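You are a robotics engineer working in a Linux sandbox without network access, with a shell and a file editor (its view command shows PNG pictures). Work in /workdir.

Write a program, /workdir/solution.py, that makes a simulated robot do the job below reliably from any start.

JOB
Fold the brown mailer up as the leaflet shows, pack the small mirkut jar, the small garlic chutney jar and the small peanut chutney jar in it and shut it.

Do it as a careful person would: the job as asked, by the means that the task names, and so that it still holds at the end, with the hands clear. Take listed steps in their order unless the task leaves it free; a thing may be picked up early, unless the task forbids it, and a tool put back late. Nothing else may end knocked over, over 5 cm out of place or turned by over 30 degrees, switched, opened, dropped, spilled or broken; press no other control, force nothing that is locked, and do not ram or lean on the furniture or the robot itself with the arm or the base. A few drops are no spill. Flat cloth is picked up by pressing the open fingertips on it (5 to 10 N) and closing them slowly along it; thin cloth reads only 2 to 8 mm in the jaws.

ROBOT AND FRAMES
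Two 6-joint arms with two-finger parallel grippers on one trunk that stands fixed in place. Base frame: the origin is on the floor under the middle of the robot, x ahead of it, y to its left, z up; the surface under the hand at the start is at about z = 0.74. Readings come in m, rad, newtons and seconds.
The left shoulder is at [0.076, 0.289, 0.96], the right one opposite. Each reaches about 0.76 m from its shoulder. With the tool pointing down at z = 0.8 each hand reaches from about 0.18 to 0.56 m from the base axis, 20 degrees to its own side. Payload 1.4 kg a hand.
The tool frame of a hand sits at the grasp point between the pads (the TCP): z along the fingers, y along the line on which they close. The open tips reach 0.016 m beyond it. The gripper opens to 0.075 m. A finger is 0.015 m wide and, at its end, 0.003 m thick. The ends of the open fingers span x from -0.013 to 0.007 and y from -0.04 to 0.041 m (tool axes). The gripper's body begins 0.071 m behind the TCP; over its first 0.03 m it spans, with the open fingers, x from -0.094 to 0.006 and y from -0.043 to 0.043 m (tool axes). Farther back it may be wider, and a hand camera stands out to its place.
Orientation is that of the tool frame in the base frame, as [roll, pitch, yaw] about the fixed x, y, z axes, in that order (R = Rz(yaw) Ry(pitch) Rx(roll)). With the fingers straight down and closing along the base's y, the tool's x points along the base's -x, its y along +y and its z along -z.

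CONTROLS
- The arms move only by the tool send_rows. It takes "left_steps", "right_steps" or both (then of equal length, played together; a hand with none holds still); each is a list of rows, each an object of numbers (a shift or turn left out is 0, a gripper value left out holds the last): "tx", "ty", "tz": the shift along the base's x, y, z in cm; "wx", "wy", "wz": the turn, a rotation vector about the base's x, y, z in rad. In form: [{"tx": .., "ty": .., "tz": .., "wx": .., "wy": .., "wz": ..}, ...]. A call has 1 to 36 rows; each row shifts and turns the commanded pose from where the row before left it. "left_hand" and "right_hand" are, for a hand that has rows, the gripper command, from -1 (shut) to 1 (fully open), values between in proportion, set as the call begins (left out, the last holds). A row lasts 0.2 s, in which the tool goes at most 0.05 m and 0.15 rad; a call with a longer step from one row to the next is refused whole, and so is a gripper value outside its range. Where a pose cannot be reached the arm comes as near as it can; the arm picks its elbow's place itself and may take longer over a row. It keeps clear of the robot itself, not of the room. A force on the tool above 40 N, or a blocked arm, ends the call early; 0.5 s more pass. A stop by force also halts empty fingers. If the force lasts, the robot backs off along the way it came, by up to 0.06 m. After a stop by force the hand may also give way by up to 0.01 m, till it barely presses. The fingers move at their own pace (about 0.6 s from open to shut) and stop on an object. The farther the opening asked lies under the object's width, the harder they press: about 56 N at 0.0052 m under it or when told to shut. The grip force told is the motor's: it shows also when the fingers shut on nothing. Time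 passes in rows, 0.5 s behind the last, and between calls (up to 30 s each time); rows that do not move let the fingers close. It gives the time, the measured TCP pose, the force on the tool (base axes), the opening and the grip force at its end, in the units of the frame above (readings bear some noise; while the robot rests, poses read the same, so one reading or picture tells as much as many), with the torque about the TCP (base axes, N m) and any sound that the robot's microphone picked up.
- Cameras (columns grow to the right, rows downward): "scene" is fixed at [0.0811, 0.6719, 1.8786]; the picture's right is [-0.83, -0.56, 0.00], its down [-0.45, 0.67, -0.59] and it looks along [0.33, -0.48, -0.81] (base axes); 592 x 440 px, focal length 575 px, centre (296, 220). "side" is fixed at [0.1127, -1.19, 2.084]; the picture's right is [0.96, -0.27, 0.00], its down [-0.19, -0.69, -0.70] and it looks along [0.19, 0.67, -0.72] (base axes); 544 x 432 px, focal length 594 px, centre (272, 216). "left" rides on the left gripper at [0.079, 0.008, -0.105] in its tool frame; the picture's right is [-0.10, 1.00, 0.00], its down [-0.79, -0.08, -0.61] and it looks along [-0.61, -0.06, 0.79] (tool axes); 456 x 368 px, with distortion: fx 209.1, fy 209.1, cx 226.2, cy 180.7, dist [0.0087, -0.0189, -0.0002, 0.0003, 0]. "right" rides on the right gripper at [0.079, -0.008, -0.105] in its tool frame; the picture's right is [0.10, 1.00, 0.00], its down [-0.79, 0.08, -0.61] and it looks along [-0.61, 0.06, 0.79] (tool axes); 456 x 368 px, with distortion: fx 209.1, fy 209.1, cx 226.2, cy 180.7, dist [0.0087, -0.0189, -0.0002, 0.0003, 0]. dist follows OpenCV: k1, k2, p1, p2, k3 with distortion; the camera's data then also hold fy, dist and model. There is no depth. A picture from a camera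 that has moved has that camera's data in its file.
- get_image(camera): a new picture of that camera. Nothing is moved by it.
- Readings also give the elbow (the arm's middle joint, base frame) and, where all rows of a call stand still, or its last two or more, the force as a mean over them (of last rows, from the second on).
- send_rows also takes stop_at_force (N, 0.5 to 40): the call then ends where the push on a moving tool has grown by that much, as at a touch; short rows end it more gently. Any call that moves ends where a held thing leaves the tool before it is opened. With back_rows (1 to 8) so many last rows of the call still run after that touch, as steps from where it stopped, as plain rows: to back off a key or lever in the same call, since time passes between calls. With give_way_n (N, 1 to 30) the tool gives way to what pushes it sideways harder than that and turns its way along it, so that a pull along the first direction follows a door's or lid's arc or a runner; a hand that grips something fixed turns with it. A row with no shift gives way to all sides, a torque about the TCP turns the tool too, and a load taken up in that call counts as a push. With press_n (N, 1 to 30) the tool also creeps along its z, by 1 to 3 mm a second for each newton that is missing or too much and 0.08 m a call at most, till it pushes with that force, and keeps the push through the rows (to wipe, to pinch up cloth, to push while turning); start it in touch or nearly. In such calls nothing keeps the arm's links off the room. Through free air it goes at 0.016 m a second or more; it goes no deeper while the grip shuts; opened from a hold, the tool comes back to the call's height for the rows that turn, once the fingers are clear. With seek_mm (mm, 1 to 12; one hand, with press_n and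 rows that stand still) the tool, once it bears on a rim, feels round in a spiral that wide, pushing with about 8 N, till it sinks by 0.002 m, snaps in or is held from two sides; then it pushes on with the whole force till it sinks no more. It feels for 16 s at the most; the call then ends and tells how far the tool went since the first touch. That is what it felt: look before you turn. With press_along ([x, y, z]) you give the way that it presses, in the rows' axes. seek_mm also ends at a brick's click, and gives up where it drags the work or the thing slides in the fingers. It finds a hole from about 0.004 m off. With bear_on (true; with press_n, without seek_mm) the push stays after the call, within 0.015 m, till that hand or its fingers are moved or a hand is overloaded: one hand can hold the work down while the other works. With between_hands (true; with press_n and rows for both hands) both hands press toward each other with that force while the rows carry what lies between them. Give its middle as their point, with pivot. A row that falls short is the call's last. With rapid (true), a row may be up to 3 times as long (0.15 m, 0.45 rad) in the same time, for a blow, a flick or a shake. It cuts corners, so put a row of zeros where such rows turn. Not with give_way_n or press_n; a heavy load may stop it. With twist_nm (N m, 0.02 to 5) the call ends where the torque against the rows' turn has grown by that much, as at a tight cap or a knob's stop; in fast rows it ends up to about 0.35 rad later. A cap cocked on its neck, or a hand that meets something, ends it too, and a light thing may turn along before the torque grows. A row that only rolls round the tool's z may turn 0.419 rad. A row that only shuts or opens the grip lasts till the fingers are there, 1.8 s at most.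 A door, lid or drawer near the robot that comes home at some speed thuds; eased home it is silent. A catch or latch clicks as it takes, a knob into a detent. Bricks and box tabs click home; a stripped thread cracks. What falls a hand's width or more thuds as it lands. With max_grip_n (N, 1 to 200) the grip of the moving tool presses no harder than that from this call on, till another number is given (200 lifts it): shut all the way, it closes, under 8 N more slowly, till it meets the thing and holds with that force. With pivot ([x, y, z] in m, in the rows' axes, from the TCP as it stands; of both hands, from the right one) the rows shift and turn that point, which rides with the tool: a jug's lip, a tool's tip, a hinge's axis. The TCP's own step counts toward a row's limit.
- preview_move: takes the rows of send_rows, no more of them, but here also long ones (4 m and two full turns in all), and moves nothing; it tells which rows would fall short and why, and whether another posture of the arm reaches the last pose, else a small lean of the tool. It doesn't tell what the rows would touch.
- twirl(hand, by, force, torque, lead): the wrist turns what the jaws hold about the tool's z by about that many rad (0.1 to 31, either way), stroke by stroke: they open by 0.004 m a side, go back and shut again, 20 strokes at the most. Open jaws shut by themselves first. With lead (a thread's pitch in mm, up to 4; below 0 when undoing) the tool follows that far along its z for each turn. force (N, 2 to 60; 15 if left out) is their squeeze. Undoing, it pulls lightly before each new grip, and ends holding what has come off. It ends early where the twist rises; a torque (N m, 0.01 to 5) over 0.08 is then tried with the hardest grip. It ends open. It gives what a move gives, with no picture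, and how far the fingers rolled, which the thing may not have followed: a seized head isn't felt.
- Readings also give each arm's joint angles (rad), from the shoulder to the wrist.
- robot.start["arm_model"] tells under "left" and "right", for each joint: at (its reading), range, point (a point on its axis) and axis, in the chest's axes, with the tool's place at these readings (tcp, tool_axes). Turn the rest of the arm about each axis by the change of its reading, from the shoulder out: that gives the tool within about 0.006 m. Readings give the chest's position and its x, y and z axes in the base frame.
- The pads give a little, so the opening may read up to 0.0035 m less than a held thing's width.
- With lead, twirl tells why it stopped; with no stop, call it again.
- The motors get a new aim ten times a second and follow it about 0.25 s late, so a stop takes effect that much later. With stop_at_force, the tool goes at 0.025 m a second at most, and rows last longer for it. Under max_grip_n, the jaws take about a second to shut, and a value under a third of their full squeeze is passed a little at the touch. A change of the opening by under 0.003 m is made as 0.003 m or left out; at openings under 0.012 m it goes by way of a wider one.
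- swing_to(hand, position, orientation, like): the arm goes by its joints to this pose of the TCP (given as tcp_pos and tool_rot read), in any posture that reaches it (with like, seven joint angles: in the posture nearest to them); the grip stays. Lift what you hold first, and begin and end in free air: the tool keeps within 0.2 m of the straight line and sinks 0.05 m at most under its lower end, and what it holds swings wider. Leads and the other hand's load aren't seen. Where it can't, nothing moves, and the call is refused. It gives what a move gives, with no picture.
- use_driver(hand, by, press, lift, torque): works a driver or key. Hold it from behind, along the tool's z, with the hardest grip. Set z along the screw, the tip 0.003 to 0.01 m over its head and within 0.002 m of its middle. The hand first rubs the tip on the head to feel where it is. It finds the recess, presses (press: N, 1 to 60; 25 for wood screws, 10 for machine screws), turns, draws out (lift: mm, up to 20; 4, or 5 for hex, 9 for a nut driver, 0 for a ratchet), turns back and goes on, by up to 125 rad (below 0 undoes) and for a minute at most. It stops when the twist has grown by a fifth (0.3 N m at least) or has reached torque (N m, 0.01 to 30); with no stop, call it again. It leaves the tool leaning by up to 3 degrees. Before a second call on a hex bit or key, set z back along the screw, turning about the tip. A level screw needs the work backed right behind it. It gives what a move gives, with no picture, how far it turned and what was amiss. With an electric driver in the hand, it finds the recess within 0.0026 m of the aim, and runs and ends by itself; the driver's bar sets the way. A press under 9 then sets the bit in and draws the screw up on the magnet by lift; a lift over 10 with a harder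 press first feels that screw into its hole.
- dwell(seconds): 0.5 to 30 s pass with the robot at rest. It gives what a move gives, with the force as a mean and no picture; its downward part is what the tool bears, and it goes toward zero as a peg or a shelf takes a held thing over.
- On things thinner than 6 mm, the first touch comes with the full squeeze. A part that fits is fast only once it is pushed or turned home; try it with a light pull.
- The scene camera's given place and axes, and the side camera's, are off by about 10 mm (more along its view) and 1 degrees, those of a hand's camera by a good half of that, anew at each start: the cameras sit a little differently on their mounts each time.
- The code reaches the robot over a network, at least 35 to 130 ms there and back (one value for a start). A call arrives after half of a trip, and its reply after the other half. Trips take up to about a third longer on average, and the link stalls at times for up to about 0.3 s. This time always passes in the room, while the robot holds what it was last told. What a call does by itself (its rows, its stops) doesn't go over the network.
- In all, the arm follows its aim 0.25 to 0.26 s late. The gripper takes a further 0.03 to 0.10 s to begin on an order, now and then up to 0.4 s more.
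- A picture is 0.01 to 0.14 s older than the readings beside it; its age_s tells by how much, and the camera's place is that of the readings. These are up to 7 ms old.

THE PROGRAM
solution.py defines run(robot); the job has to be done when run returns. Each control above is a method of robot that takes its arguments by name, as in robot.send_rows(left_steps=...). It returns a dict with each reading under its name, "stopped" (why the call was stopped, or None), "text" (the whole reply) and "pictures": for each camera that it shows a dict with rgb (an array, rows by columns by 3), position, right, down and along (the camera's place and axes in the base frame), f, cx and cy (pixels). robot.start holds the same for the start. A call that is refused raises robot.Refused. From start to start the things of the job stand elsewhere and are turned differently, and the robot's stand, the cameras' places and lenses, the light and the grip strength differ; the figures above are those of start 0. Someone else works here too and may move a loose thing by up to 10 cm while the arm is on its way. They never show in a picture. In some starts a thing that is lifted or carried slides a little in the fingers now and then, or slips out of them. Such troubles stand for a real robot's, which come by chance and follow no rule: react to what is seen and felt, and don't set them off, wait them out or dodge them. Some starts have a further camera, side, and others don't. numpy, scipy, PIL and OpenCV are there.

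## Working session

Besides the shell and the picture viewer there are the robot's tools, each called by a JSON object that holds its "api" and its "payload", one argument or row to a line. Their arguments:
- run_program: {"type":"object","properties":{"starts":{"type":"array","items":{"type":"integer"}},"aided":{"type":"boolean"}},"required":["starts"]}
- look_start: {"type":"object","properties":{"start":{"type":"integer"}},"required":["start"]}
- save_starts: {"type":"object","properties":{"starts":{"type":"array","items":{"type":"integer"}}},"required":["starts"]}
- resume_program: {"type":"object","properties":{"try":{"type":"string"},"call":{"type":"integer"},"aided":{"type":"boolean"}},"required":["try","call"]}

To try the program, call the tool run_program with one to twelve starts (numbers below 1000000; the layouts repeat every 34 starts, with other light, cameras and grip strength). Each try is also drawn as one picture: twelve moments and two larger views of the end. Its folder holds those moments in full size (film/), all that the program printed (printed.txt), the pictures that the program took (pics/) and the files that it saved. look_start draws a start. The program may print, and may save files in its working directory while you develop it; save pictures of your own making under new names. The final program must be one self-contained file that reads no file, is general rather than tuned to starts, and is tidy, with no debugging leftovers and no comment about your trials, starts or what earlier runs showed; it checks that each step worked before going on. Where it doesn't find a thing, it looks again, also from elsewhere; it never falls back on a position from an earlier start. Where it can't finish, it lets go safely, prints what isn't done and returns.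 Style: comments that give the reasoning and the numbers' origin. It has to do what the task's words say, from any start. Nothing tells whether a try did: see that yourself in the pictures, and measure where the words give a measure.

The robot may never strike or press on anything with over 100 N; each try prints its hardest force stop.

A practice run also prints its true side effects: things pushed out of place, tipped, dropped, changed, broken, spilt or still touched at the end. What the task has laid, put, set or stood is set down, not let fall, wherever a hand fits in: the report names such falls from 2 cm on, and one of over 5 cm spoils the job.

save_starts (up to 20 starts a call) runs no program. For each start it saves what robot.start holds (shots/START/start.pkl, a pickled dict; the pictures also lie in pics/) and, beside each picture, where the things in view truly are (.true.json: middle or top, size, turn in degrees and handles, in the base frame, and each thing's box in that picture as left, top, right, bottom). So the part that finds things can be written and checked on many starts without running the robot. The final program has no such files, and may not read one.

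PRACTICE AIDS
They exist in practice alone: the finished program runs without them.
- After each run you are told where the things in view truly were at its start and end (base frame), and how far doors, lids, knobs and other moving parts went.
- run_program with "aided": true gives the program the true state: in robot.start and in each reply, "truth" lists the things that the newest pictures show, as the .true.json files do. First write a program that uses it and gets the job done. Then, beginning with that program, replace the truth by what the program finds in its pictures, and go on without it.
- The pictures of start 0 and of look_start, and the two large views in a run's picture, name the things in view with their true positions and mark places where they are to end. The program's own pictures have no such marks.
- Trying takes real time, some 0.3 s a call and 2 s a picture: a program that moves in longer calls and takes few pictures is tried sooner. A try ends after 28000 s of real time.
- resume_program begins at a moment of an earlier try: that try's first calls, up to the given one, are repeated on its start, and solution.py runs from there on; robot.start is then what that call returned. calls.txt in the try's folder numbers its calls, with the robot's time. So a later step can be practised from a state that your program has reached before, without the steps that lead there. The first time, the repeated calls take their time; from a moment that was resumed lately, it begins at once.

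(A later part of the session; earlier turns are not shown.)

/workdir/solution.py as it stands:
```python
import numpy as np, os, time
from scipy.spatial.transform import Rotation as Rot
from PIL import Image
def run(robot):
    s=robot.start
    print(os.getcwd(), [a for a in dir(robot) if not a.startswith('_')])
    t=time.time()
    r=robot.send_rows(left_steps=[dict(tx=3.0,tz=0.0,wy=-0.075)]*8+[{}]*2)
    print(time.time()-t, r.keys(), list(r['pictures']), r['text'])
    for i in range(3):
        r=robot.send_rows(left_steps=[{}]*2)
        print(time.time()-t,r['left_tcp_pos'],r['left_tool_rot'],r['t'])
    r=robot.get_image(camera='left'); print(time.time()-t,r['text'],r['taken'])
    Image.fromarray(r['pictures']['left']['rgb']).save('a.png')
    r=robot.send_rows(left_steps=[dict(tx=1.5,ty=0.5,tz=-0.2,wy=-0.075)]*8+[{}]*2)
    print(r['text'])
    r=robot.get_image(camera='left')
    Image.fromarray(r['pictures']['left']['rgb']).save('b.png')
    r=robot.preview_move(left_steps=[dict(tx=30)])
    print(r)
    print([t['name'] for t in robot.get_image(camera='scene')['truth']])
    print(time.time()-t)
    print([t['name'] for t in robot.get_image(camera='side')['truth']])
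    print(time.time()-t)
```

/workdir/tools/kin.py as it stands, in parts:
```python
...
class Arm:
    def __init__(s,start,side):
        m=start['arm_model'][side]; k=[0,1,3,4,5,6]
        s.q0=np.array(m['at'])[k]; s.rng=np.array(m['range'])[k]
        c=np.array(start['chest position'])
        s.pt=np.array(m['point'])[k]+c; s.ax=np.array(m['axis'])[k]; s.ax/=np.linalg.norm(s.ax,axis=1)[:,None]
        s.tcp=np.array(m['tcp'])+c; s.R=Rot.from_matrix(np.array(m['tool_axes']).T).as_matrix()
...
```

View /workdir/v/t.png

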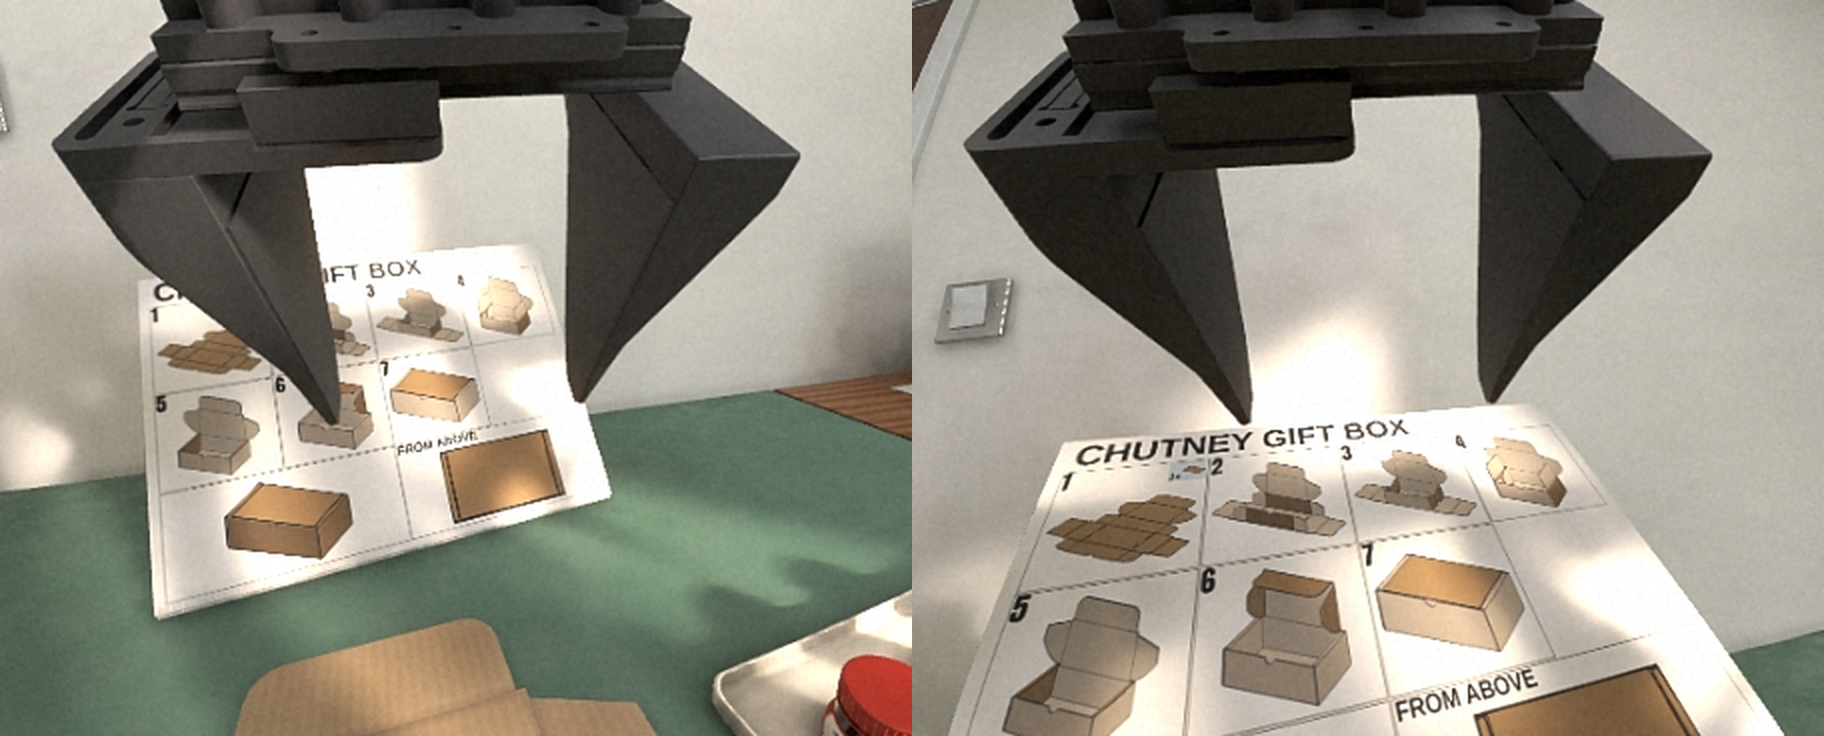

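```bash
cd /workdir
cat > tools/dev.py <<'E'
import numpy as np, os, time, pickle, cv2
from scipy.spatial.transform import Rotation as Rot
np.set_printoptions(precision=4,suppress=True,linewidth=200)
def unit(v): v=np.asarray(v,float); return v/np.linalg.norm(v)
def rot(axis,t): return Rot.from_rotvec(unit(axis)*t).as_matrix()
def rlog(R): return Rot.from_matrix(R).as_rotvec()
X,Y,Z=np.eye(3)
DOWN=np.diag([-1.,1,-1])
def ori(yaw=0,pitch=0,spin=0):
    "fingers lean by pitch toward heading yaw, then spin about their own axis (0: camera behind/below)"
    return rot(Z,yaw)@rot(Y,-pitch)@rot(Z,spin)@DOWN
SH={'front wall':'F','back wall':'B','right front ear':'rfe','left front ear':'lfe','right back ear':'rbe','left back ear':'lbe','right outer wall':'rO','right wall top':'rT','right inner wall':'rI','left outer wall':'lO','left wall top':'lT','left inner wall':'lI','lid':'L','right lid wing':'rW','left lid wing':'lW','tuck flap':'T'}
class Dev:
    def __init__(s,robot):
        s.r=robot; s.last=robot.start; s.cmd={}; s.n=0; s.log=[]
        if 'left_tcp_pos' not in s.last: s.last=robot.dwell(seconds=0.5)
        for h in ('left','right'): s.cmd[h]=s.pose(h)
    def pose(s,h): return np.array(s.last[h+'_tcp_pos']),Rot.from_euler('xyz',s.last[h+'_tool_rot']).as_matrix()
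    def force(s,h): return np.array(s.last.get(h+'_mean force',s.last[h+'_ft_force']))
    def go(s,speed=0.15,turn=0.7,hold=0,grip=None,opts=None,**paths):
        "paths: hand -> (p,R) or list of them"
        paths={h:([w] if isinstance(w,tuple) else list(w)) for h,w in paths.items()}
        rows={h:[] for h in paths}; cur={h:s.cmd[h] for h in paths}; poses={h:[] for h in paths}
        for k in range(max(map(len,paths.values()))):
            tg={}
            for h,w in paths.items():
                p,R=w[min(k,len(w)-1)]; tg[h]=(cur[h][0] if p is None else np.array(p,float),cur[h][1] if R is None else R)
            n=max(1,*[int(np.ceil(max(np.linalg.norm(tg[h][0]-cur[h][0])/(speed*.2),np.linalg.norm(rlog(tg[h][1]@cur[h][1].T))/(turn*.2))-1e-6)) for h in paths])
            for h in paths:
                d=(tg[h][0]-cur[h][0])/n; w=rlog(tg[h][1]@cur[h][1].T)/n
                for i in range(n):
                    rows[h].append(dict(zip(('tx','ty','tz','wx','wy','wz'),map(float,np.r_[d*100,w]))))
                    poses[h].append((cur[h][0]+d*(i+1),Rot.from_rotvec(w*(i+1)).as_matrix()@cur[h][1]))
                cur[h]=tg[h]
        for h in paths: rows[h]+=[{}]*hold; poses[h]+=[cur[h]]*hold
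        N=len(next(iter(rows.values())))
        for i in range(0,N,36):
            a={h+'_steps':rows[h][i:i+36] for h in paths}
            for h,g in (grip or {}).items(): a[h+'_hand']=float(g)
            s.last=s.r.send_rows(**a,**(opts or {}))
            for h in paths: s.cmd[h]=poses[h][min(N,i+36)-1]
            extra={k:v for k,v in s.last.items() if not any(k.endswith(e) for e in ('stopped','text','_pos','_rot','force','moment','_gap','angles','elbow','z of','position','axes','truth','pictures')) and k!='t'}
            if extra: print('   extra',extra)
            if s.last['stopped']:
                print('   STOP',s.last['stopped'])
                for h in paths: s.cmd[h]=s.pose(h)
                return False
        return True
    def grip(s,h,gap,n=3,**opts): s.go(**{h:(None,None)},hold=n,grip={h:gap/0.0375-1},opts=opts)
    def truth(s): return {t['name']:t for t in s.last.get('truth',[])}
    def box(s):
        m=s.truth()['brown mailer']; return np.array([*m['centre'][:2],0.74]),rot(Z,np.radians(m['yaw']+90))
    def say(s,tag='',hands=()):
        T=s.truth(); o=f"[{s.last['t']:.0f}] {tag}: "
        if 'brown mailer' in T: m=T['brown mailer']; o+=f"box {m['centre']} {m['yaw']+90:.0f} t{m['tilt']} "
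        o+=' '.join(f"{v}={T['brown mailer '+k]['now']:.0f}" for k,v in SH.items() if 'brown mailer '+k in T and abs(T['brown mailer '+k]['now'])>0.5)
        for h in hands:
            p,R=s.pose(h); o+=f"\n      {h[0]} p{p} cmd-p{np.round((s.cmd[h][0]-p)*1000,1)} dR{np.round(np.degrees(rlog(s.cmd[h][1]@R.T)),1)} F{np.round(s.force(h),1)} gap {s.last[h+'_finger_gap']}"
        print(o)
    def snap(s,tag,cams=('scene','side','left','right')):
        out={}
        for c in cams:
            r=s.r.get_image(camera=c); out[c]=r['pictures'][c]
            if 'truth' in r: s.last['truth']=r['truth']
        pickle.dump(dict(pics=out,last={k:v for k,v in s.last.items() if k!='pictures'},cmd=dict(s.cmd)),open(f'snap_{s.n:02d}_{tag}.pkl','wb')); s.n+=1
        return out
E
cat > tools/mk.sh <<'E'
#!/bin/bash
cd /workdir; cat tools/dev.py - > solution.py
E
chmod +x tools/mk.sh
cat > tools/sheet.py <<'E'
"sheet.py RUN cams [idx range] : contact sheet of snaps -> v/s.png ; cam may be 'scene:zoom' (crop about box)"
import sys,glob,pickle,cv2,numpy as np
run=sorted(glob.glob(f'/workdir/runs/{sys.argv[1]}*'))[-1] if sys.argv[1]!='last' else sorted(glob.glob('/workdir/runs/*'))[-1]
cams=sys.argv[2].split(','); fs=sorted(glob.glob(run+'/snap_*.pkl'))
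if len(sys.argv)>3 and sys.argv[3]!='all': fs=[fs[i] for i in eval('np.r_['+sys.argv[3]+']') if i<len(fs)]
cols=int(sys.argv[4]) if len(sys.argv)>4 else 4
W=int(sys.argv[5]) if len(sys.argv)>5 else 400
H=int(W*0.8); tiles=[]; c0=np.array([.4,.1,.77])
for f in fs:
    d=pickle.load(open(f,'rb'))
    for t in d['last'].get('truth',[]):
        if t['name']=='brown mailer': c0=np.array(t['centre'])+[0,0,.04]
    if 'centre' in d: c0=d['centre']
    for c in cams:
        if c not in d['pics']: continue
        p=d['pics'][c]; im=p['rgb'][:,:,::-1]
        if c in('scene','side'):
            v=c0-p['position']; z=v@p['along']; u=p['cx']+p['f']*(v@p['right'])/z; w=p['cy']+p['f']*(v@p['down'])/z
            k=W/(p['f']*0.52/z); im=cv2.warpAffine(np.ascontiguousarray(im),np.array([[k,0,W/2-k*u],[0,k,H/2-k*w]]),(W,H),flags=cv2.INTER_CUBIC)
        else: im=cv2.resize(im[::-1,::-1],(W,H),interpolation=cv2.INTER_CUBIC)
        im=np.ascontiguousarray(im); cv2.putText(im,f.split('snap_')[1][:-4]+' '+c,(3,13),0,0.45,(0,255,255),1,cv2.LINE_AA); tiles.append(im)
while len(tiles)%cols: tiles.append(np.zeros_like(tiles[0]))
cv2.imwrite('/workdir/v/s.png',np.vstack([np.hstack(tiles[i:i+cols]) for i in range(0,len(tiles),cols)]))
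E
tools/mk.sh <<'E'
def run(robot):
    d=Dev(robot); c,B=d.box()
    # right camera looks at left gripper
    d.go(left=([0.42,0.10,0.95],ori(0,0)),right=([0.36,-0.12,0.93],ori(1.2,1.3,0)),hold=2,grip={'left':1,'right':1})
    d.say('a',['left','right'])
    d.go(left=([0.45,0.06,0.86],ori(0,0)),hold=2)
    for sp in (0,-0.8,-1.57):
        d.go(left=(None,ori(-0.37-sp,0)),hold=2); d.snap('g',['right','left'])
    d.grip('left',0)
    for sp in (-1.57,0):
        d.go(left=(None,ori(-0.37-sp,0)),hold=2); d.snap('g',['right','left'])
    d.go(right=([0.36,-0.22,0.93],ori(0,0,0)))
    d.go(left=(c+[0,0,0.05],ori(0,0)),hold=2); d.say('above',['left'])
    for z in (0.03,0.02,0.015,0.01,0.005,0,-0.005,-0.01,-0.02,-0.03,-0.01,0.01,0.03):
        d.go(left=(c+[0,0,z],None),speed=0.04,hold=3); d.say(f'z{z}',['left'])
    print('\n'*40+'.'*1500)
E
```

```text
(no output)
```

{"api": "run_program", "payload": {
  "starts": [0],
  "aided": true
}}

```text
start 0: the program ran to its end; ended at 44 s after 33 calls; force stops 0; side effects: none; picture: runs/005_start0/film.png
truly, at the start (base frame, m): brown mailer middle [0.384, 0.118, 0.741], turned -84.0 degrees; small mirkut jar middle [0.551, -0.104, 0.766], turned -152.0 degrees; brown mailer inside top [0.388, 0.118, 0.743], turned -84.0 degrees; small garlic chutney jar middle [0.563, -0.185, 0.766], turned -152.0 degrees; small peanut chutney jar middle [0.575, -0.266, 0.766], turned -152.0 degrees; brown mailer front wall middle [0.295, 0.108, 0.741], turned to 0.0 degrees (shut 90.0, open 0.0); brown mailer right front ear middle [0.309, -0.011, 0.741], turned to -0.0 degrees (shut 90.0, open 0.0); brown mailer right outer wall middle [0.398, -0.014, 0.741], turned to -0.0 degrees (shut 90.0,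 open 0.0); brown mailer left front ear middle [0.283, 0.228, 0.741], turned to -0.0 degrees (shut 90.0, open 0.0); brown mailer right wall top middle [0.402, -0.05, 0.741], turned to 0.0 degrees (shut 90.0, open 0.0); brown mailer back wall middle [0.474, 0.127, 0.741], turned to -0.0 degrees (shut 90.0, open 0.0); brown mailer left outer wall middle [0.37, 0.249, 0.741], turned to -0.0 degrees (shut 90.0, open 0.0); brown mailer right back ear middle [0.485, 0.008, 0.741], turned to 0.0 degrees (shut 90.0, open 0.0); rice tin middle [0.365, -0.585, 0.762], turned -90.0 degrees; brown mailer right inner wall middle [0.406, -0.086, 0.741], turned to 0.0 degrees (shut 90.0, open 0.0); brown mailer left wall top middle [0.366, 0.286, 0.741], turned to 0.0 degrees (shut 90.0, open 0.0)
truly, at the end (base frame, m): brown mailer middle [0.384, 0.118, 0.741], turned -84.0 degrees; small mirkut jar middle [0.551, -0.104, 0.766], turned -152.0 degrees; brown mailer inside top [0.388, 0.118, 0.743], turned -84.0 degrees; small garlic chutney jar middle [0.563, -0.185, 0.766], turned -152.0 degrees; small peanut chutney jar middle [0.575, -0.266, 0.766], turned -152.0 degrees; brown mailer front wall middle [0.295, 0.108, 0.742], turned to 0.0 degrees (shut 90.0, open 0.0); brown mailer back wall middle [0.474, 0.127, 0.741], turned to -0.0 degrees (shut 90.0, open 0.0); brown mailer right outer wall middle [0.398, -0.014, 0.742], turned to 0.0 degrees (shut 90.0, open 0.0); brown mailer left outer wall middle [0.37, 0.249, 0.741], turned to -0.0 degrees (shut 90.0, open 0.0); brown mailer right front ear middle [0.309, -0.011, 0.742], turned to 0.0 degrees (shut 90.0, open 0.0); brown mailer right back ear middle [0.485, 0.008, 0.742], turned to 0.0 degrees (shut 90.0, open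 0.0); brown mailer left front ear middle [0.283, 0.228, 0.742], turned to 0.0 degrees (shut 90.0, open 0.0); brown mailer left back ear middle [0.459, 0.246, 0.742], turned to 0.0 degrees (shut 90.0, open 0.0); brown mailer right wall top middle [0.402, -0.05, 0.742], turned to -0.0 degrees (shut 90.0, open 0.0); brown mailer left wall top middle [0.366, 0.286, 0.741], turned to -0.0 degrees (shut 90.0, open 0.0); brown mailer lid middle [0.562, 0.137, 0.741], turned to -0.0 degrees (shut 90.0, open 0.0)
truly, parts that move: brown mailer front wall turns from 90 (shut) to 0 (open) degrees: 0 at the start, 0 to 0 on the way, 0 at the end; brown mailer right front ear turns from 90 (shut) to 0 (open) degrees: -0 at the start, -0 to -0 on the way, 0 at the end; brown mailer right outer wall turns from 90 (shut) to 0 (open) degrees: -0 at the start, -0 to -0 on the way, 0 at the end; brown mailer left front ear turns from 90 (shut) to 0 (open) degrees: -0 at the start, -0 to -0 on the way, 0 at the end; brown mailer right wall top turns from 90 (shut) to 0 (open) degrees: 0 at the start, 0 to 0 on the way, -0 at the end; brown mailer back wall turns from 90 (shut) to 0 (open) degrees: -0 at the start, -0 to -0 on the way, -0 at the end; brown mailer left outer wall turns from 90 (shut) to 0 (open) degrees: -0 at the start, -0 to -0 on the way, -0 at the end; brown mailer right back ear turns from 90 (shut) to 0 (open) degrees: 0 at the start, 0 to 0 on the way, 0 at the end
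55 0.117  0.7587] cmd-p[ -1.5   1.  -23.7] dR[0.2 0.1 0.4] F[-3.5  2.  11.7] gap 0.0
[35] z-0.01: box [0.384, 0.118, 0.741] 6 t0 
      l p[0.3856 0.117  0.7587] cmd-p[ -1.6   1.  -28.7] dR[ 0.2 -0.1  0.3] F[-3.9  2.4 13.8] gap 0.0
[37] z-0.02: box [0.384, 0.118, 0.741] 6 t0 
      l p[0.3856 0.1171 0.7585] cmd-p[ -1.6   0.9 -38.5] dR[ 0.1 -0.3  0.3] F[-5.3  3.1 19.7] gap 0.0
[38] z-0.03: box [0.384, 0.118, 0.741] 6 t0 
      l p[0.3856 0.117  0.7584] cmd-p[ -1.6   1.  -48.4] dR[ 0.2 -0.7  0.4] F[-6.   3.9 24.5] gap 0.0
[40] z-0.01: box [0.384, 0.118, 0.741] 6 t0 
      l p[0.3854 0.1167 0.7588] cmd-p[ -1.4   1.3 -28.8] dR[ 0.3 -0.5  0.4] F[ 1.8 -0.  13.8] gap 0.0
[42] z0.01: box [0.384, 0.118, 0.741] 6 t0 
      l p[0.3852 0.1166 0.7592] cmd-p[-1.2  1.4 -9.2] dR[ 0.5 -0.2  0.4] F[ 3.7 -0.8  3.5] gap 0.0
[44] z0.03: box [0.384, 0.118, 0.741] 6 t0 
      l p[0.3841 0.1173 0.7672] cmd-p[-0.1  0.7  2.8] dR[ 0.4 -0.3  0.3] F[ 1.8 -0.5 -1.7] gap 0.0








































.........................................................................................................................................................................................................................................................................................................................................................................................................................................................................................................................................................................................................................................................................................................................................................................................................................................................................................................................................................................................................................................................................................................................................................................................................................................................................................................................................................................................................................................................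...................................................................................................
```

```bash
cd /workdir; head -22 runs/005_start0/printed.txt; python3 tools/sheet.py last right all 3 600
```

```text
[4] a: box [0.384, 0.118, 0.741] 6 t0 
      l p[0.4198 0.0994 0.9513] cmd-p[ 0.2  0.6 -1.3] dR[-0.   0.1  0.1] F[-6.4  2.7 -2.6] gap 0.075
      r p[ 0.3623 -0.1222  0.9317] cmd-p[-2.3  2.2 -1.7] dR[0.2 0.5 0.6] F[ 0.  -1.2  2.4] gap 0.075
[24] above: box [0.384, 0.118, 0.741] 6 t0 
      l p[0.3799 0.121  0.7883] cmd-p[ 4.1 -3.   1.7] dR[-0.3 -1.   0.5] F[ 2.7 -1.5 -1.7] gap 0.0
[25] z0.03: box [0.384, 0.118, 0.741] 6 t0 
      l p[0.3851 0.118  0.7719] cmd-p[-1.1  0.  -1.9] dR[0.2 0.1 0.4] F[-1.1  0.3  1.2] gap 0.0
[27] z0.02: box [0.384, 0.118, 0.741] 6 t0 
      l p[0.3852 0.1175 0.7625] cmd-p[-1.2  0.5 -2.5] dR[0.2 0.1 0.4] F[0.1 0.1 0.9] gap 0.0
[28] z0.015: box [0.384, 0.118, 0.741] 6 t0 
      l p[0.3855 0.1171 0.7592] cmd-p[-1.5  0.9 -4.2] dR[0.3 0.2 0.4] F[-0.4  0.5  2.5] gap 0.0
[30] z0.01: box [0.384, 0.118, 0.741] 6 t0 
      l p[0.3856 0.1171 0.759 ] cmd-p[-1.6  0.9 -9. ] dR[0.3 0.2 0.3] F[-2.5  1.1  4.8] gap 0.0
[31] z0.005: box [0.384, 0.118, 0.741] 6 t0 
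      l p[0.3857 0.1173 0.7589] cmd-p[ -1.7   0.7 -13.9] dR[0.3 0.1 0.3] F[-1.7  0.7  7.9] gap 0.0
[33] z0: box [0.384, 0.118, 0.741] 6 t0 
      l p[0.3856 0.1172 0.7588] cmd-p[ -1.6   0.8 -18.8] dR[0.3 0.1 0.3] F[-3.7  1.7  9.8] gap 0.0
[34] z-0.005: box [0.384, 0.118, 0.741] 6 t0 
      l p[0.3855 0.117  0.7587] cmd-p[ -1.5   1.  -23.7] dR[0.2 0.1 0.4] F[-3.5  2.  11.7] gap 0.0
[35] z-0.01: box [0.384, 0.118, 0.741] 6 t0 
      l p[0.3856 0.117  0.7587] cmd-p[ -1.6   1.  -28.7] dR[ 0.2 -0.1  0.3] F[-3.9  2.4 13.8] gap 0.0
[37] z-0.02: box [0.384, 0.118, 0.741] 6 t0 
```

View /workdir/v/s.png

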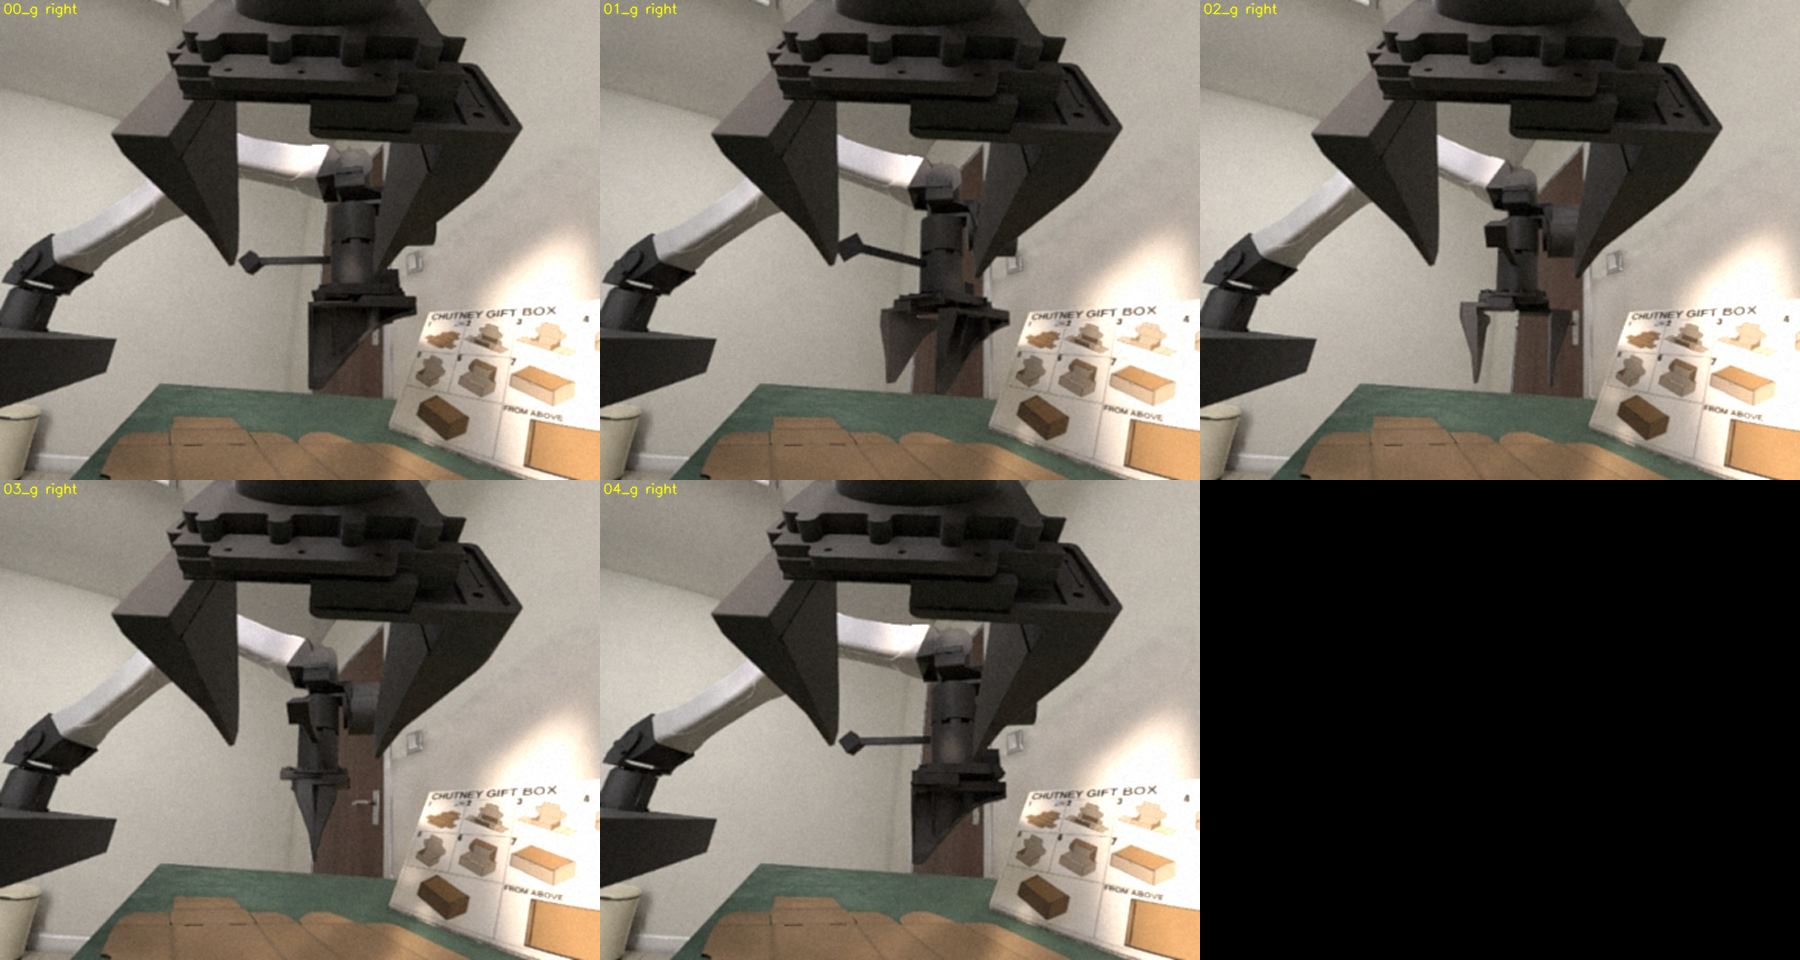

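```bash
cd /workdir
python3 - <<'E'
import pickle,glob,cv2,numpy as np
from scipy.spatial.transform import Rotation as Rot
fs=sorted(glob.glob('runs/005_start0/snap*'))
T=[]
for i in (4,3,2):
    d=pickle.load(open(fs[i],'rb')); p=d['pics']['right']; L=d['last']
    R=Rot.from_euler('xyz',L['left_tool_rot']).as_matrix(); t=np.array(L['left_tcp_pos'])
    # ortho-rectify on tool plane through the TCP
    a=np.arange(-130,130,0.5)/1000; z=np.arange(-230,50,0.5)/1000
    A,Zz=np.meshgrid(a,z)
    P=t+A[...,None]*R[:,0 if i==4 else 1]+Zz[...,None]*R[:,2]
    v=P-p['position']; zz=v@p['along']; u=p['cx']+p['f']*(v@p['right'])/zz; w=p['cy']+p['f']*(v@p['down'])/zz
    im=cv2.remap(p['rgb'][:,:,::-1].copy(),u.astype('f'),w.astype('f'),cv2.INTER_CUBIC)
    im=(255*(im/255.)**0.6).astype('uint8')
    for k in range(0,520,40): cv2.line(im,(k+20,0),(k+20,560),(0,160,0),1)
    for k in range(0,560,40): cv2.line(im,(0,k+20),(520,k+20),(0,160,0),1)
    cv2.circle(im,(260,460),3,(0,0,255),-1)
    T.append(im)
cv2.imwrite('v/t.png',np.hstack(T))
E
```

```text
(no output)
```

View /workdir/v/t.png

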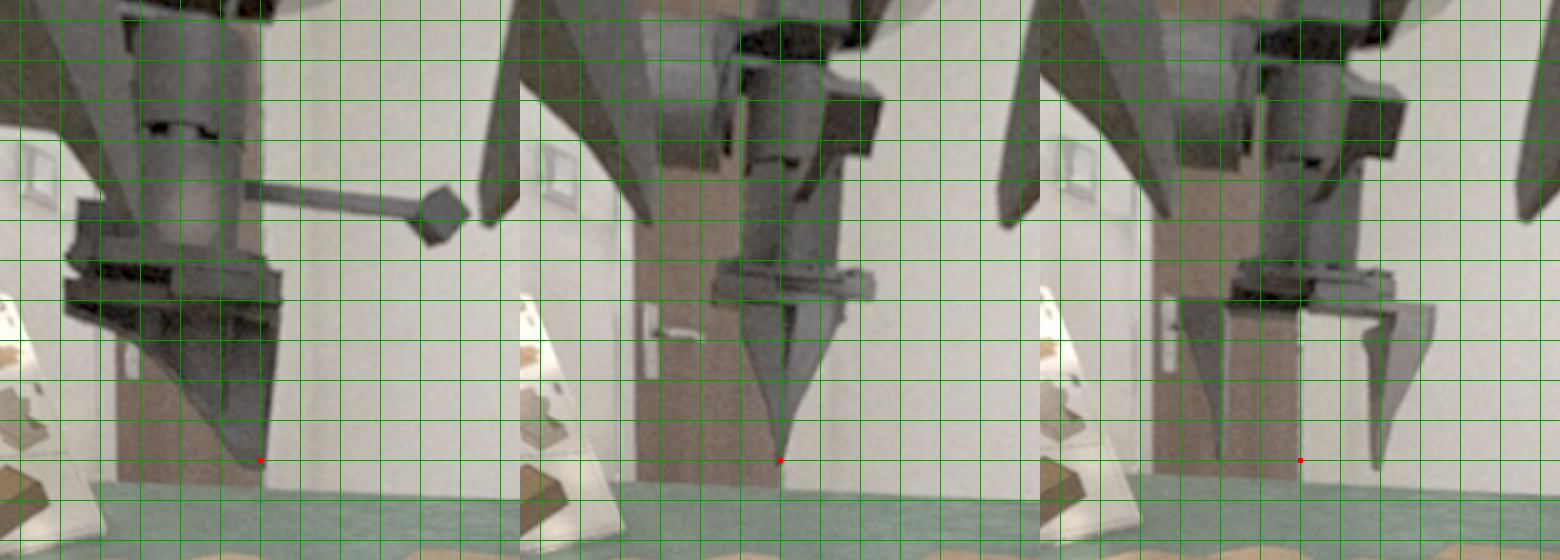

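```bash
cd /workdir
cat >> tools/dev.py <<'E'
def tool(z,y):
    z=unit(z); y=unit(np.asarray(y,float)-z*np.dot(y,z)); return np.column_stack([np.cross(y,z),y,z])
def at(point,R,local=(0,0,0.016)): return (np.asarray(point,float)-R@np.array(local),R)
def D(a): return np.radians(a)
E
tools/mk.sh <<'E'
def run(robot):
    d=Dev(robot); c,B=d.box(); yaw=np.arctan2(B[1,0],B[0,0])
    P=lambda x,y,z: c+B@[x,y,z]
    RL=ori(yaw-0.3,0)
    RR=ori(yaw+D(90),D(35),D(-90))
    low=(0,0.0375*(1 if RR[2,1]<0 else -1),0.016)
    d.go(left=at(P(0,0.05,0.05),RL),right=at(P(0,-0.26,0.15),RR,low),grip={'left':-1,'right':1},hold=1)
    d.go(left=at(P(0,0.05,-0.02),RL),right=at(P(0,-0.26,0.02),RR,low),speed=0.08,hold=2); d.say('down',['left','right'])
    d.go(right=at(P(0,-0.26,-0.006),RR,low),speed=0.04,hold=2); d.say('table',['right']); d.snap('table')
    for y in (-0.245,-0.235,-0.225):
        d.go(right=at(P(0,y,-0.004),RR,low),speed=0.04,hold=2); d.say(f'y{y}',['right'])
    d.snap('edge')
    for a in (5,10,20,30):
        r=0.127
        d.go(right=at(P(0,-0.098-r*np.cos(D(a)),r*np.sin(D(a))),RR,low),speed=0.04,hold=2); d.snap(f'a{a}'); d.say(f'a{a}',['right'])
E
```

```text
(no output)
```

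{"api": "run_program", "payload": {
  "starts": [0],
  "aided": true
}}

```text
start 0: the program ran to its end; ended at 20 s after 34 calls; force stops 0; side effects: gift box is still touched; picture: runs/006_start0/film.png
truly, at the start (base frame, m): brown mailer middle [0.384, 0.118, 0.741], turned -84.0 degrees; small mirkut jar middle [0.551, -0.104, 0.766], turned -152.0 degrees; brown mailer inside top [0.388, 0.118, 0.743], turned -84.0 degrees; small garlic chutney jar middle [0.563, -0.185, 0.766], turned -152.0 degrees; small peanut chutney jar middle [0.575, -0.266, 0.766], turned -152.0 degrees; brown mailer front wall middle [0.295, 0.108, 0.741], turned to 0.0 degrees (shut 90.0, open 0.0); brown mailer right front ear middle [0.309, -0.011, 0.741], turned to -0.0 degrees (shut 90.0, open 0.0); brown mailer right outer wall middle [0.398, -0.014, 0.741], turned to -0.0 degrees (shut 90.0, open 0.0); brown mailer left front ear middle [0.283, 0.228, 0.741], turned to -0.0 degrees (shut 90.0, open 0.0); brown mailer right wall top middle [0.402, -0.05, 0.741], turned to 0.0 degrees (shut 90.0, open 0.0); brown mailer back wall middle [0.474, 0.127, 0.741], turned to -0.0 degrees (shut 90.0, open 0.0); brown mailer left outer wall middle [0.37, 0.249, 0.741], turned to -0.0 degrees (shut 90.0, open 0.0); brown mailer right back ear middle [0.485, 0.008, 0.741], turned to 0.0 degrees (shut 90.0, open 0.0); rice tin middle [0.365, -0.585, 0.762], turned -90.0 degrees; brown mailer right inner wall middle [0.406, -0.086, 0.741], turned to 0.0 degrees (shut 90.0, open 0.0); brown mailer left wall top middle [0.366, 0.286, 0.741], turned to 0.0 degrees (shut 90.0, open 0.0)
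truly, at the end (base frame, m): brown mailer middle [0.384, 0.118, 0.741], turned -84.0 degrees; small mirkut jar middle [0.551, -0.104, 0.766], turned -152.0 degrees; brown mailer inside top [0.388, 0.118, 0.743], turned -84.0 degrees; small garlic chutney jar middle [0.563, -0.185, 0.766], turned -152.0 degrees; small peanut chutney jar middle [0.575, -0.266, 0.766], turned -152.0 degrees; brown mailer right inner wall middle [0.406, -0.086, 0.742], turned to -0.0 degrees (shut 90.0, open 0.0); brown mailer left outer wall middle [0.37, 0.249, 0.741], turned to 0.0 degrees (shut 90.0, open 0.0); brown mailer right wall top middle [0.402, -0.05, 0.742], turned to -0.0 degrees (shut 90.0, open 0.0); brown mailer back wall middle [0.474, 0.127, 0.741], turned to 0.0 degrees (shut 90.0, open 0.0); brown mailer front wall middle [0.295, 0.108, 0.742], turned to 0.0 degrees (shut 90.0, open 0.0); brown mailer right outer wall middle [0.398, -0.014, 0.742], turned to 0.0 degrees (shut 90.0, open 0.0); brown mailer left back ear middle [0.459, 0.246, 0.742], turned to 0.0 degrees (shut 90.0, open 0.0); brown mailer left front ear middle [0.283, 0.228, 0.742], turned to 0.0 degrees (shut 90.0, open 0.0); brown mailer left wall top middle [0.366, 0.286, 0.741], turned to -0.0 degrees (shut 90.0, open 0.0); brown mailer right front ear middle [0.309, -0.011, 0.742], turned to 0.0 degrees (shut 90.0, open 0.0); brown mailer right back ear middle [0.485, 0.008, 0.742], turned to 0.0 degrees (shut 90.0, open 0.0)
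truly, parts that move: brown mailer front wall turns from 90 (shut) to 0 (open) degrees: 0 at the start, 0 to 0 on the way, 0 at the end; brown mailer right front ear turns from 90 (shut) to 0 (open) degrees: -0 at the start, -0 to -0 on the way, 0 at the end; brown mailer right outer wall turns from 90 (shut) to 0 (open) degrees: -0 at the start, -0 to -0 on the way, 0 at the end; brown mailer left front ear turns from 90 (shut) to 0 (open) degrees: -0 at the start, -0 to -0 on the way, 0 at the end; brown mailer right wall top turns from 90 (shut) to 0 (open) degrees: 0 at the start, 0 to 0 on the way, -0 at the end; brown mailer back wall turns from 90 (shut) to 0 (open) degrees: -0 at the start, -0 to -0 on the way, 0 at the end; brown mailer left outer wall turns from 90 (shut) to 0 (open) degrees: -0 at the start, -0 to -0 on the way, 0 at the end; brown mailer right back ear turns from 90 (shut) to 0 (open) degrees: 0 at the start, 0 to 0 on the way, 0 at the end
[6] down: box [0.384, 0.118, 0.741] 6 t0 
      l p[0.3817 0.1655 0.7584] cmd-p[ -2.9   2.2 -22.4] dR[0.2 0.1 0.1] F[-1.7  0.4 14.2] gap 0.0
      r p[ 0.4112 -0.1202  0.7959] cmd-p[-2.3  1.  -1.3] dR[0.4 0.2 0.3] F[-0.7 -0.4  1.3] gap 0.075
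[8] table: box [0.384, 0.118, 0.741] 6 t0 
      r p[ 0.4116 -0.1202  0.7755] cmd-p[-2.7  1.  -6.9] dR[0.3 0.1 0.3] F[-3.5 -1.3  5.2] gap 0.075
[10] y-0.245: box [0.384, 0.118, 0.741] 6 t0 
      r p[ 0.4122 -0.1139  0.7754] cmd-p[-4.8  9.7 -4.8] dR[1.2 0.1 1.2] F[ 2.1 -4.   3.1] gap 0.075
[11] y-0.235: box [0.384, 0.118, 0.741] 6 t0 
      r p[ 0.4126 -0.105   0.7756] cmd-p[-6.3 10.7 -5. ] dR[2.  0.6 1.2] F[ 1.4 -4.   3.9] gap 0.075
[13] y-0.225: box [0.384, 0.118, 0.741] 6 t0 
      r p[ 0.4105 -0.0893  0.7757] cmd-p[-5.2  5.  -5.1] dR[1.3 0.9 0.6] F[ 1.3 -2.9  3.7] gap 0.075
[14] a5: box [0.384, 0.118, 0.741] 6 t0 
      r p[ 0.4053 -0.0893  0.7801] cmd-p[-0.1  5.4  5.6] dR[ 1.4 -0.   0.4] F[ 3.8 -0.  -3.2] gap 0.075
[16] a10: box [0.384, 0.118, 0.741] 6 t0 
      r p[ 0.404  -0.0872  0.79  ] cmd-p[1.1 4.8 6.7] dR[ 1.4 -0.1  0.2] F[ 1.2 -0.2 -2.3] gap 0.075
[18] a20: box [0.384, 0.118, 0.741] 6 t0 
      r p[ 0.4053 -0.0795  0.8137] cmd-p[-0.8  2.8  4.4] dR[ 1.1 -0.1  0.3] F[-1.3 -1.  -1.8] gap 0.075
[20] a30: box [0.384, 0.118, 0.741] 6 t0 
      r p[ 0.4032 -0.0707  0.8316] cmd-p[0.3 3.3 6.5] dR[ 1.  -0.2  0.3] F[ 0.1 -0.4 -2.1] gap 0.075
```

```bash
cd /workdir; python3 tools/sheet.py last scene,right 0,1,3,5 4 420
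```

```text
(no output)
```

View /workdir/v/s.png

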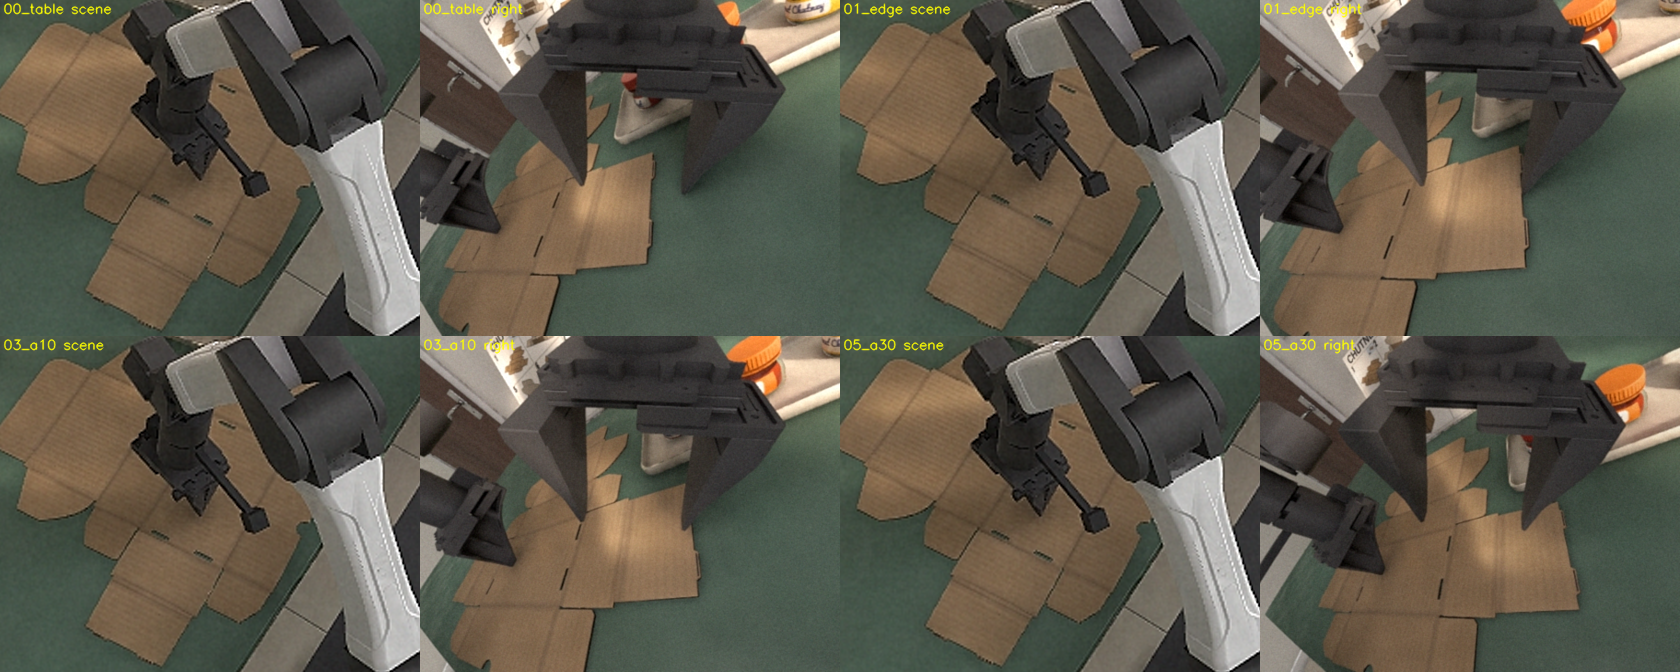

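```bash
cd /workdir; cat > tools/tmpl.py <<'E'
import pickle,json,glob,cv2,numpy as np
def truth(s):
    T={}
    for f in glob.glob(f'/workdir/shots/{s}/pics/*.true.json'):
        for t in json.load(open(f))['things']: T[t['name']]=t
    return T
xs=np.arange(-150,310,0.5)/1000; ys=np.arange(-260,260,0.5)/1000
def rect(p,c,yaw):
    Xg,Yg=np.meshgrid(xs,ys)
    P=np.stack([c[0]+Xg*np.cos(yaw)-Yg*np.sin(yaw),c[1]+Xg*np.sin(yaw)+Yg*np.cos(yaw),0*Xg+0.743],-1)
    v=P-p['position']; z=v@p['along']; a=v@p['right']/z; b=v@p['down']/z
    return cv2.remap(p['rgb'],(p['cx']+p['f']*a).astype('f'),(p['cy']+p['f']*b).astype('f'),cv2.INTER_CUBIC).astype('f')
def brown(im): return np.clip(((im[...,0]-im[...,1])/(im.sum(-1)+20)+0.03)/0.08,0,1).astype('f')
if __name__=='__main__':
    ims=[]
    for s in range(34):
        d=pickle.load(open(f'shots/{s}/start.pkl','rb')); m=truth(s)['brown mailer']
        ims.append(rect(d['pictures']['scene'],m['centre'],np.radians(m['yaw']+90)))
    ref=np.mean([brown(i) for i in ims],0)
    for it in range(3):
        out=[]
        for im in ims:
            w=np.eye(2,3,dtype='f')
            try: cc,w=cv2.findTransformECC(cv2.resize(ref,None,fx=.25,fy=.25,interpolation=cv2.INTER_AREA),cv2.resize(brown(im),None,fx=.25,fy=.25,interpolation=cv2.INTER_AREA),w,cv2.MOTION_AFFINE,(3,60,1e-5),None,3)
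            except cv2.error: continue
            w[:,2]*=4
            if cc>0.93: out.append(cv2.warpAffine(im,w,im.shape[1::-1],flags=cv2.INTER_CUBIC|cv2.WARP_INVERSE_MAP))
        print(len(out)); ref=np.mean([brown(i) for i in out],0)
    A=np.mean(out,0); np.save('v/tmpl.npy',A)
E
python3 tools/tmpl.py; python3 - <<'E'
import numpy as np,cv2
A=np.load('/workdir/v/tmpl.npy')
g=A[...,0]; 
# symmetry axis
best=min(range(-12,13),key=lambda k:np.abs(np.roll(g[::-1],k,0)-g)[50:-50].mean()); print(best)
S=(A+np.roll(A[::-1],best,0))/2; y0=(len(A)-1+best)/2; print(y0)
im=cv2.resize(S[int(y0+.5):,:,::-1],None,fx=2,fy=2,interpolation=cv2.INTER_CUBIC); im=np.clip((im-50)*2,0,255).astype('uint8')
for x in range(-140,310,20): cv2.line(im,((x+150)*4,0),((x+150)*4,2000),(255,255,255),1); cv2.putText(im,str(x),((x+150)*4+2,1010),0,.45,(255,255,255))
for y in range(0,260,20): cv2.line(im,(0,y*4),(2000,y*4),(255,255,255),1); cv2.putText(im,str(y),(2,y*4+14),0,.45,(255,255,255))
cv2.imwrite('/workdir/v/t.png',im)
E
```

```text
16
30
30
-3
518.0
```

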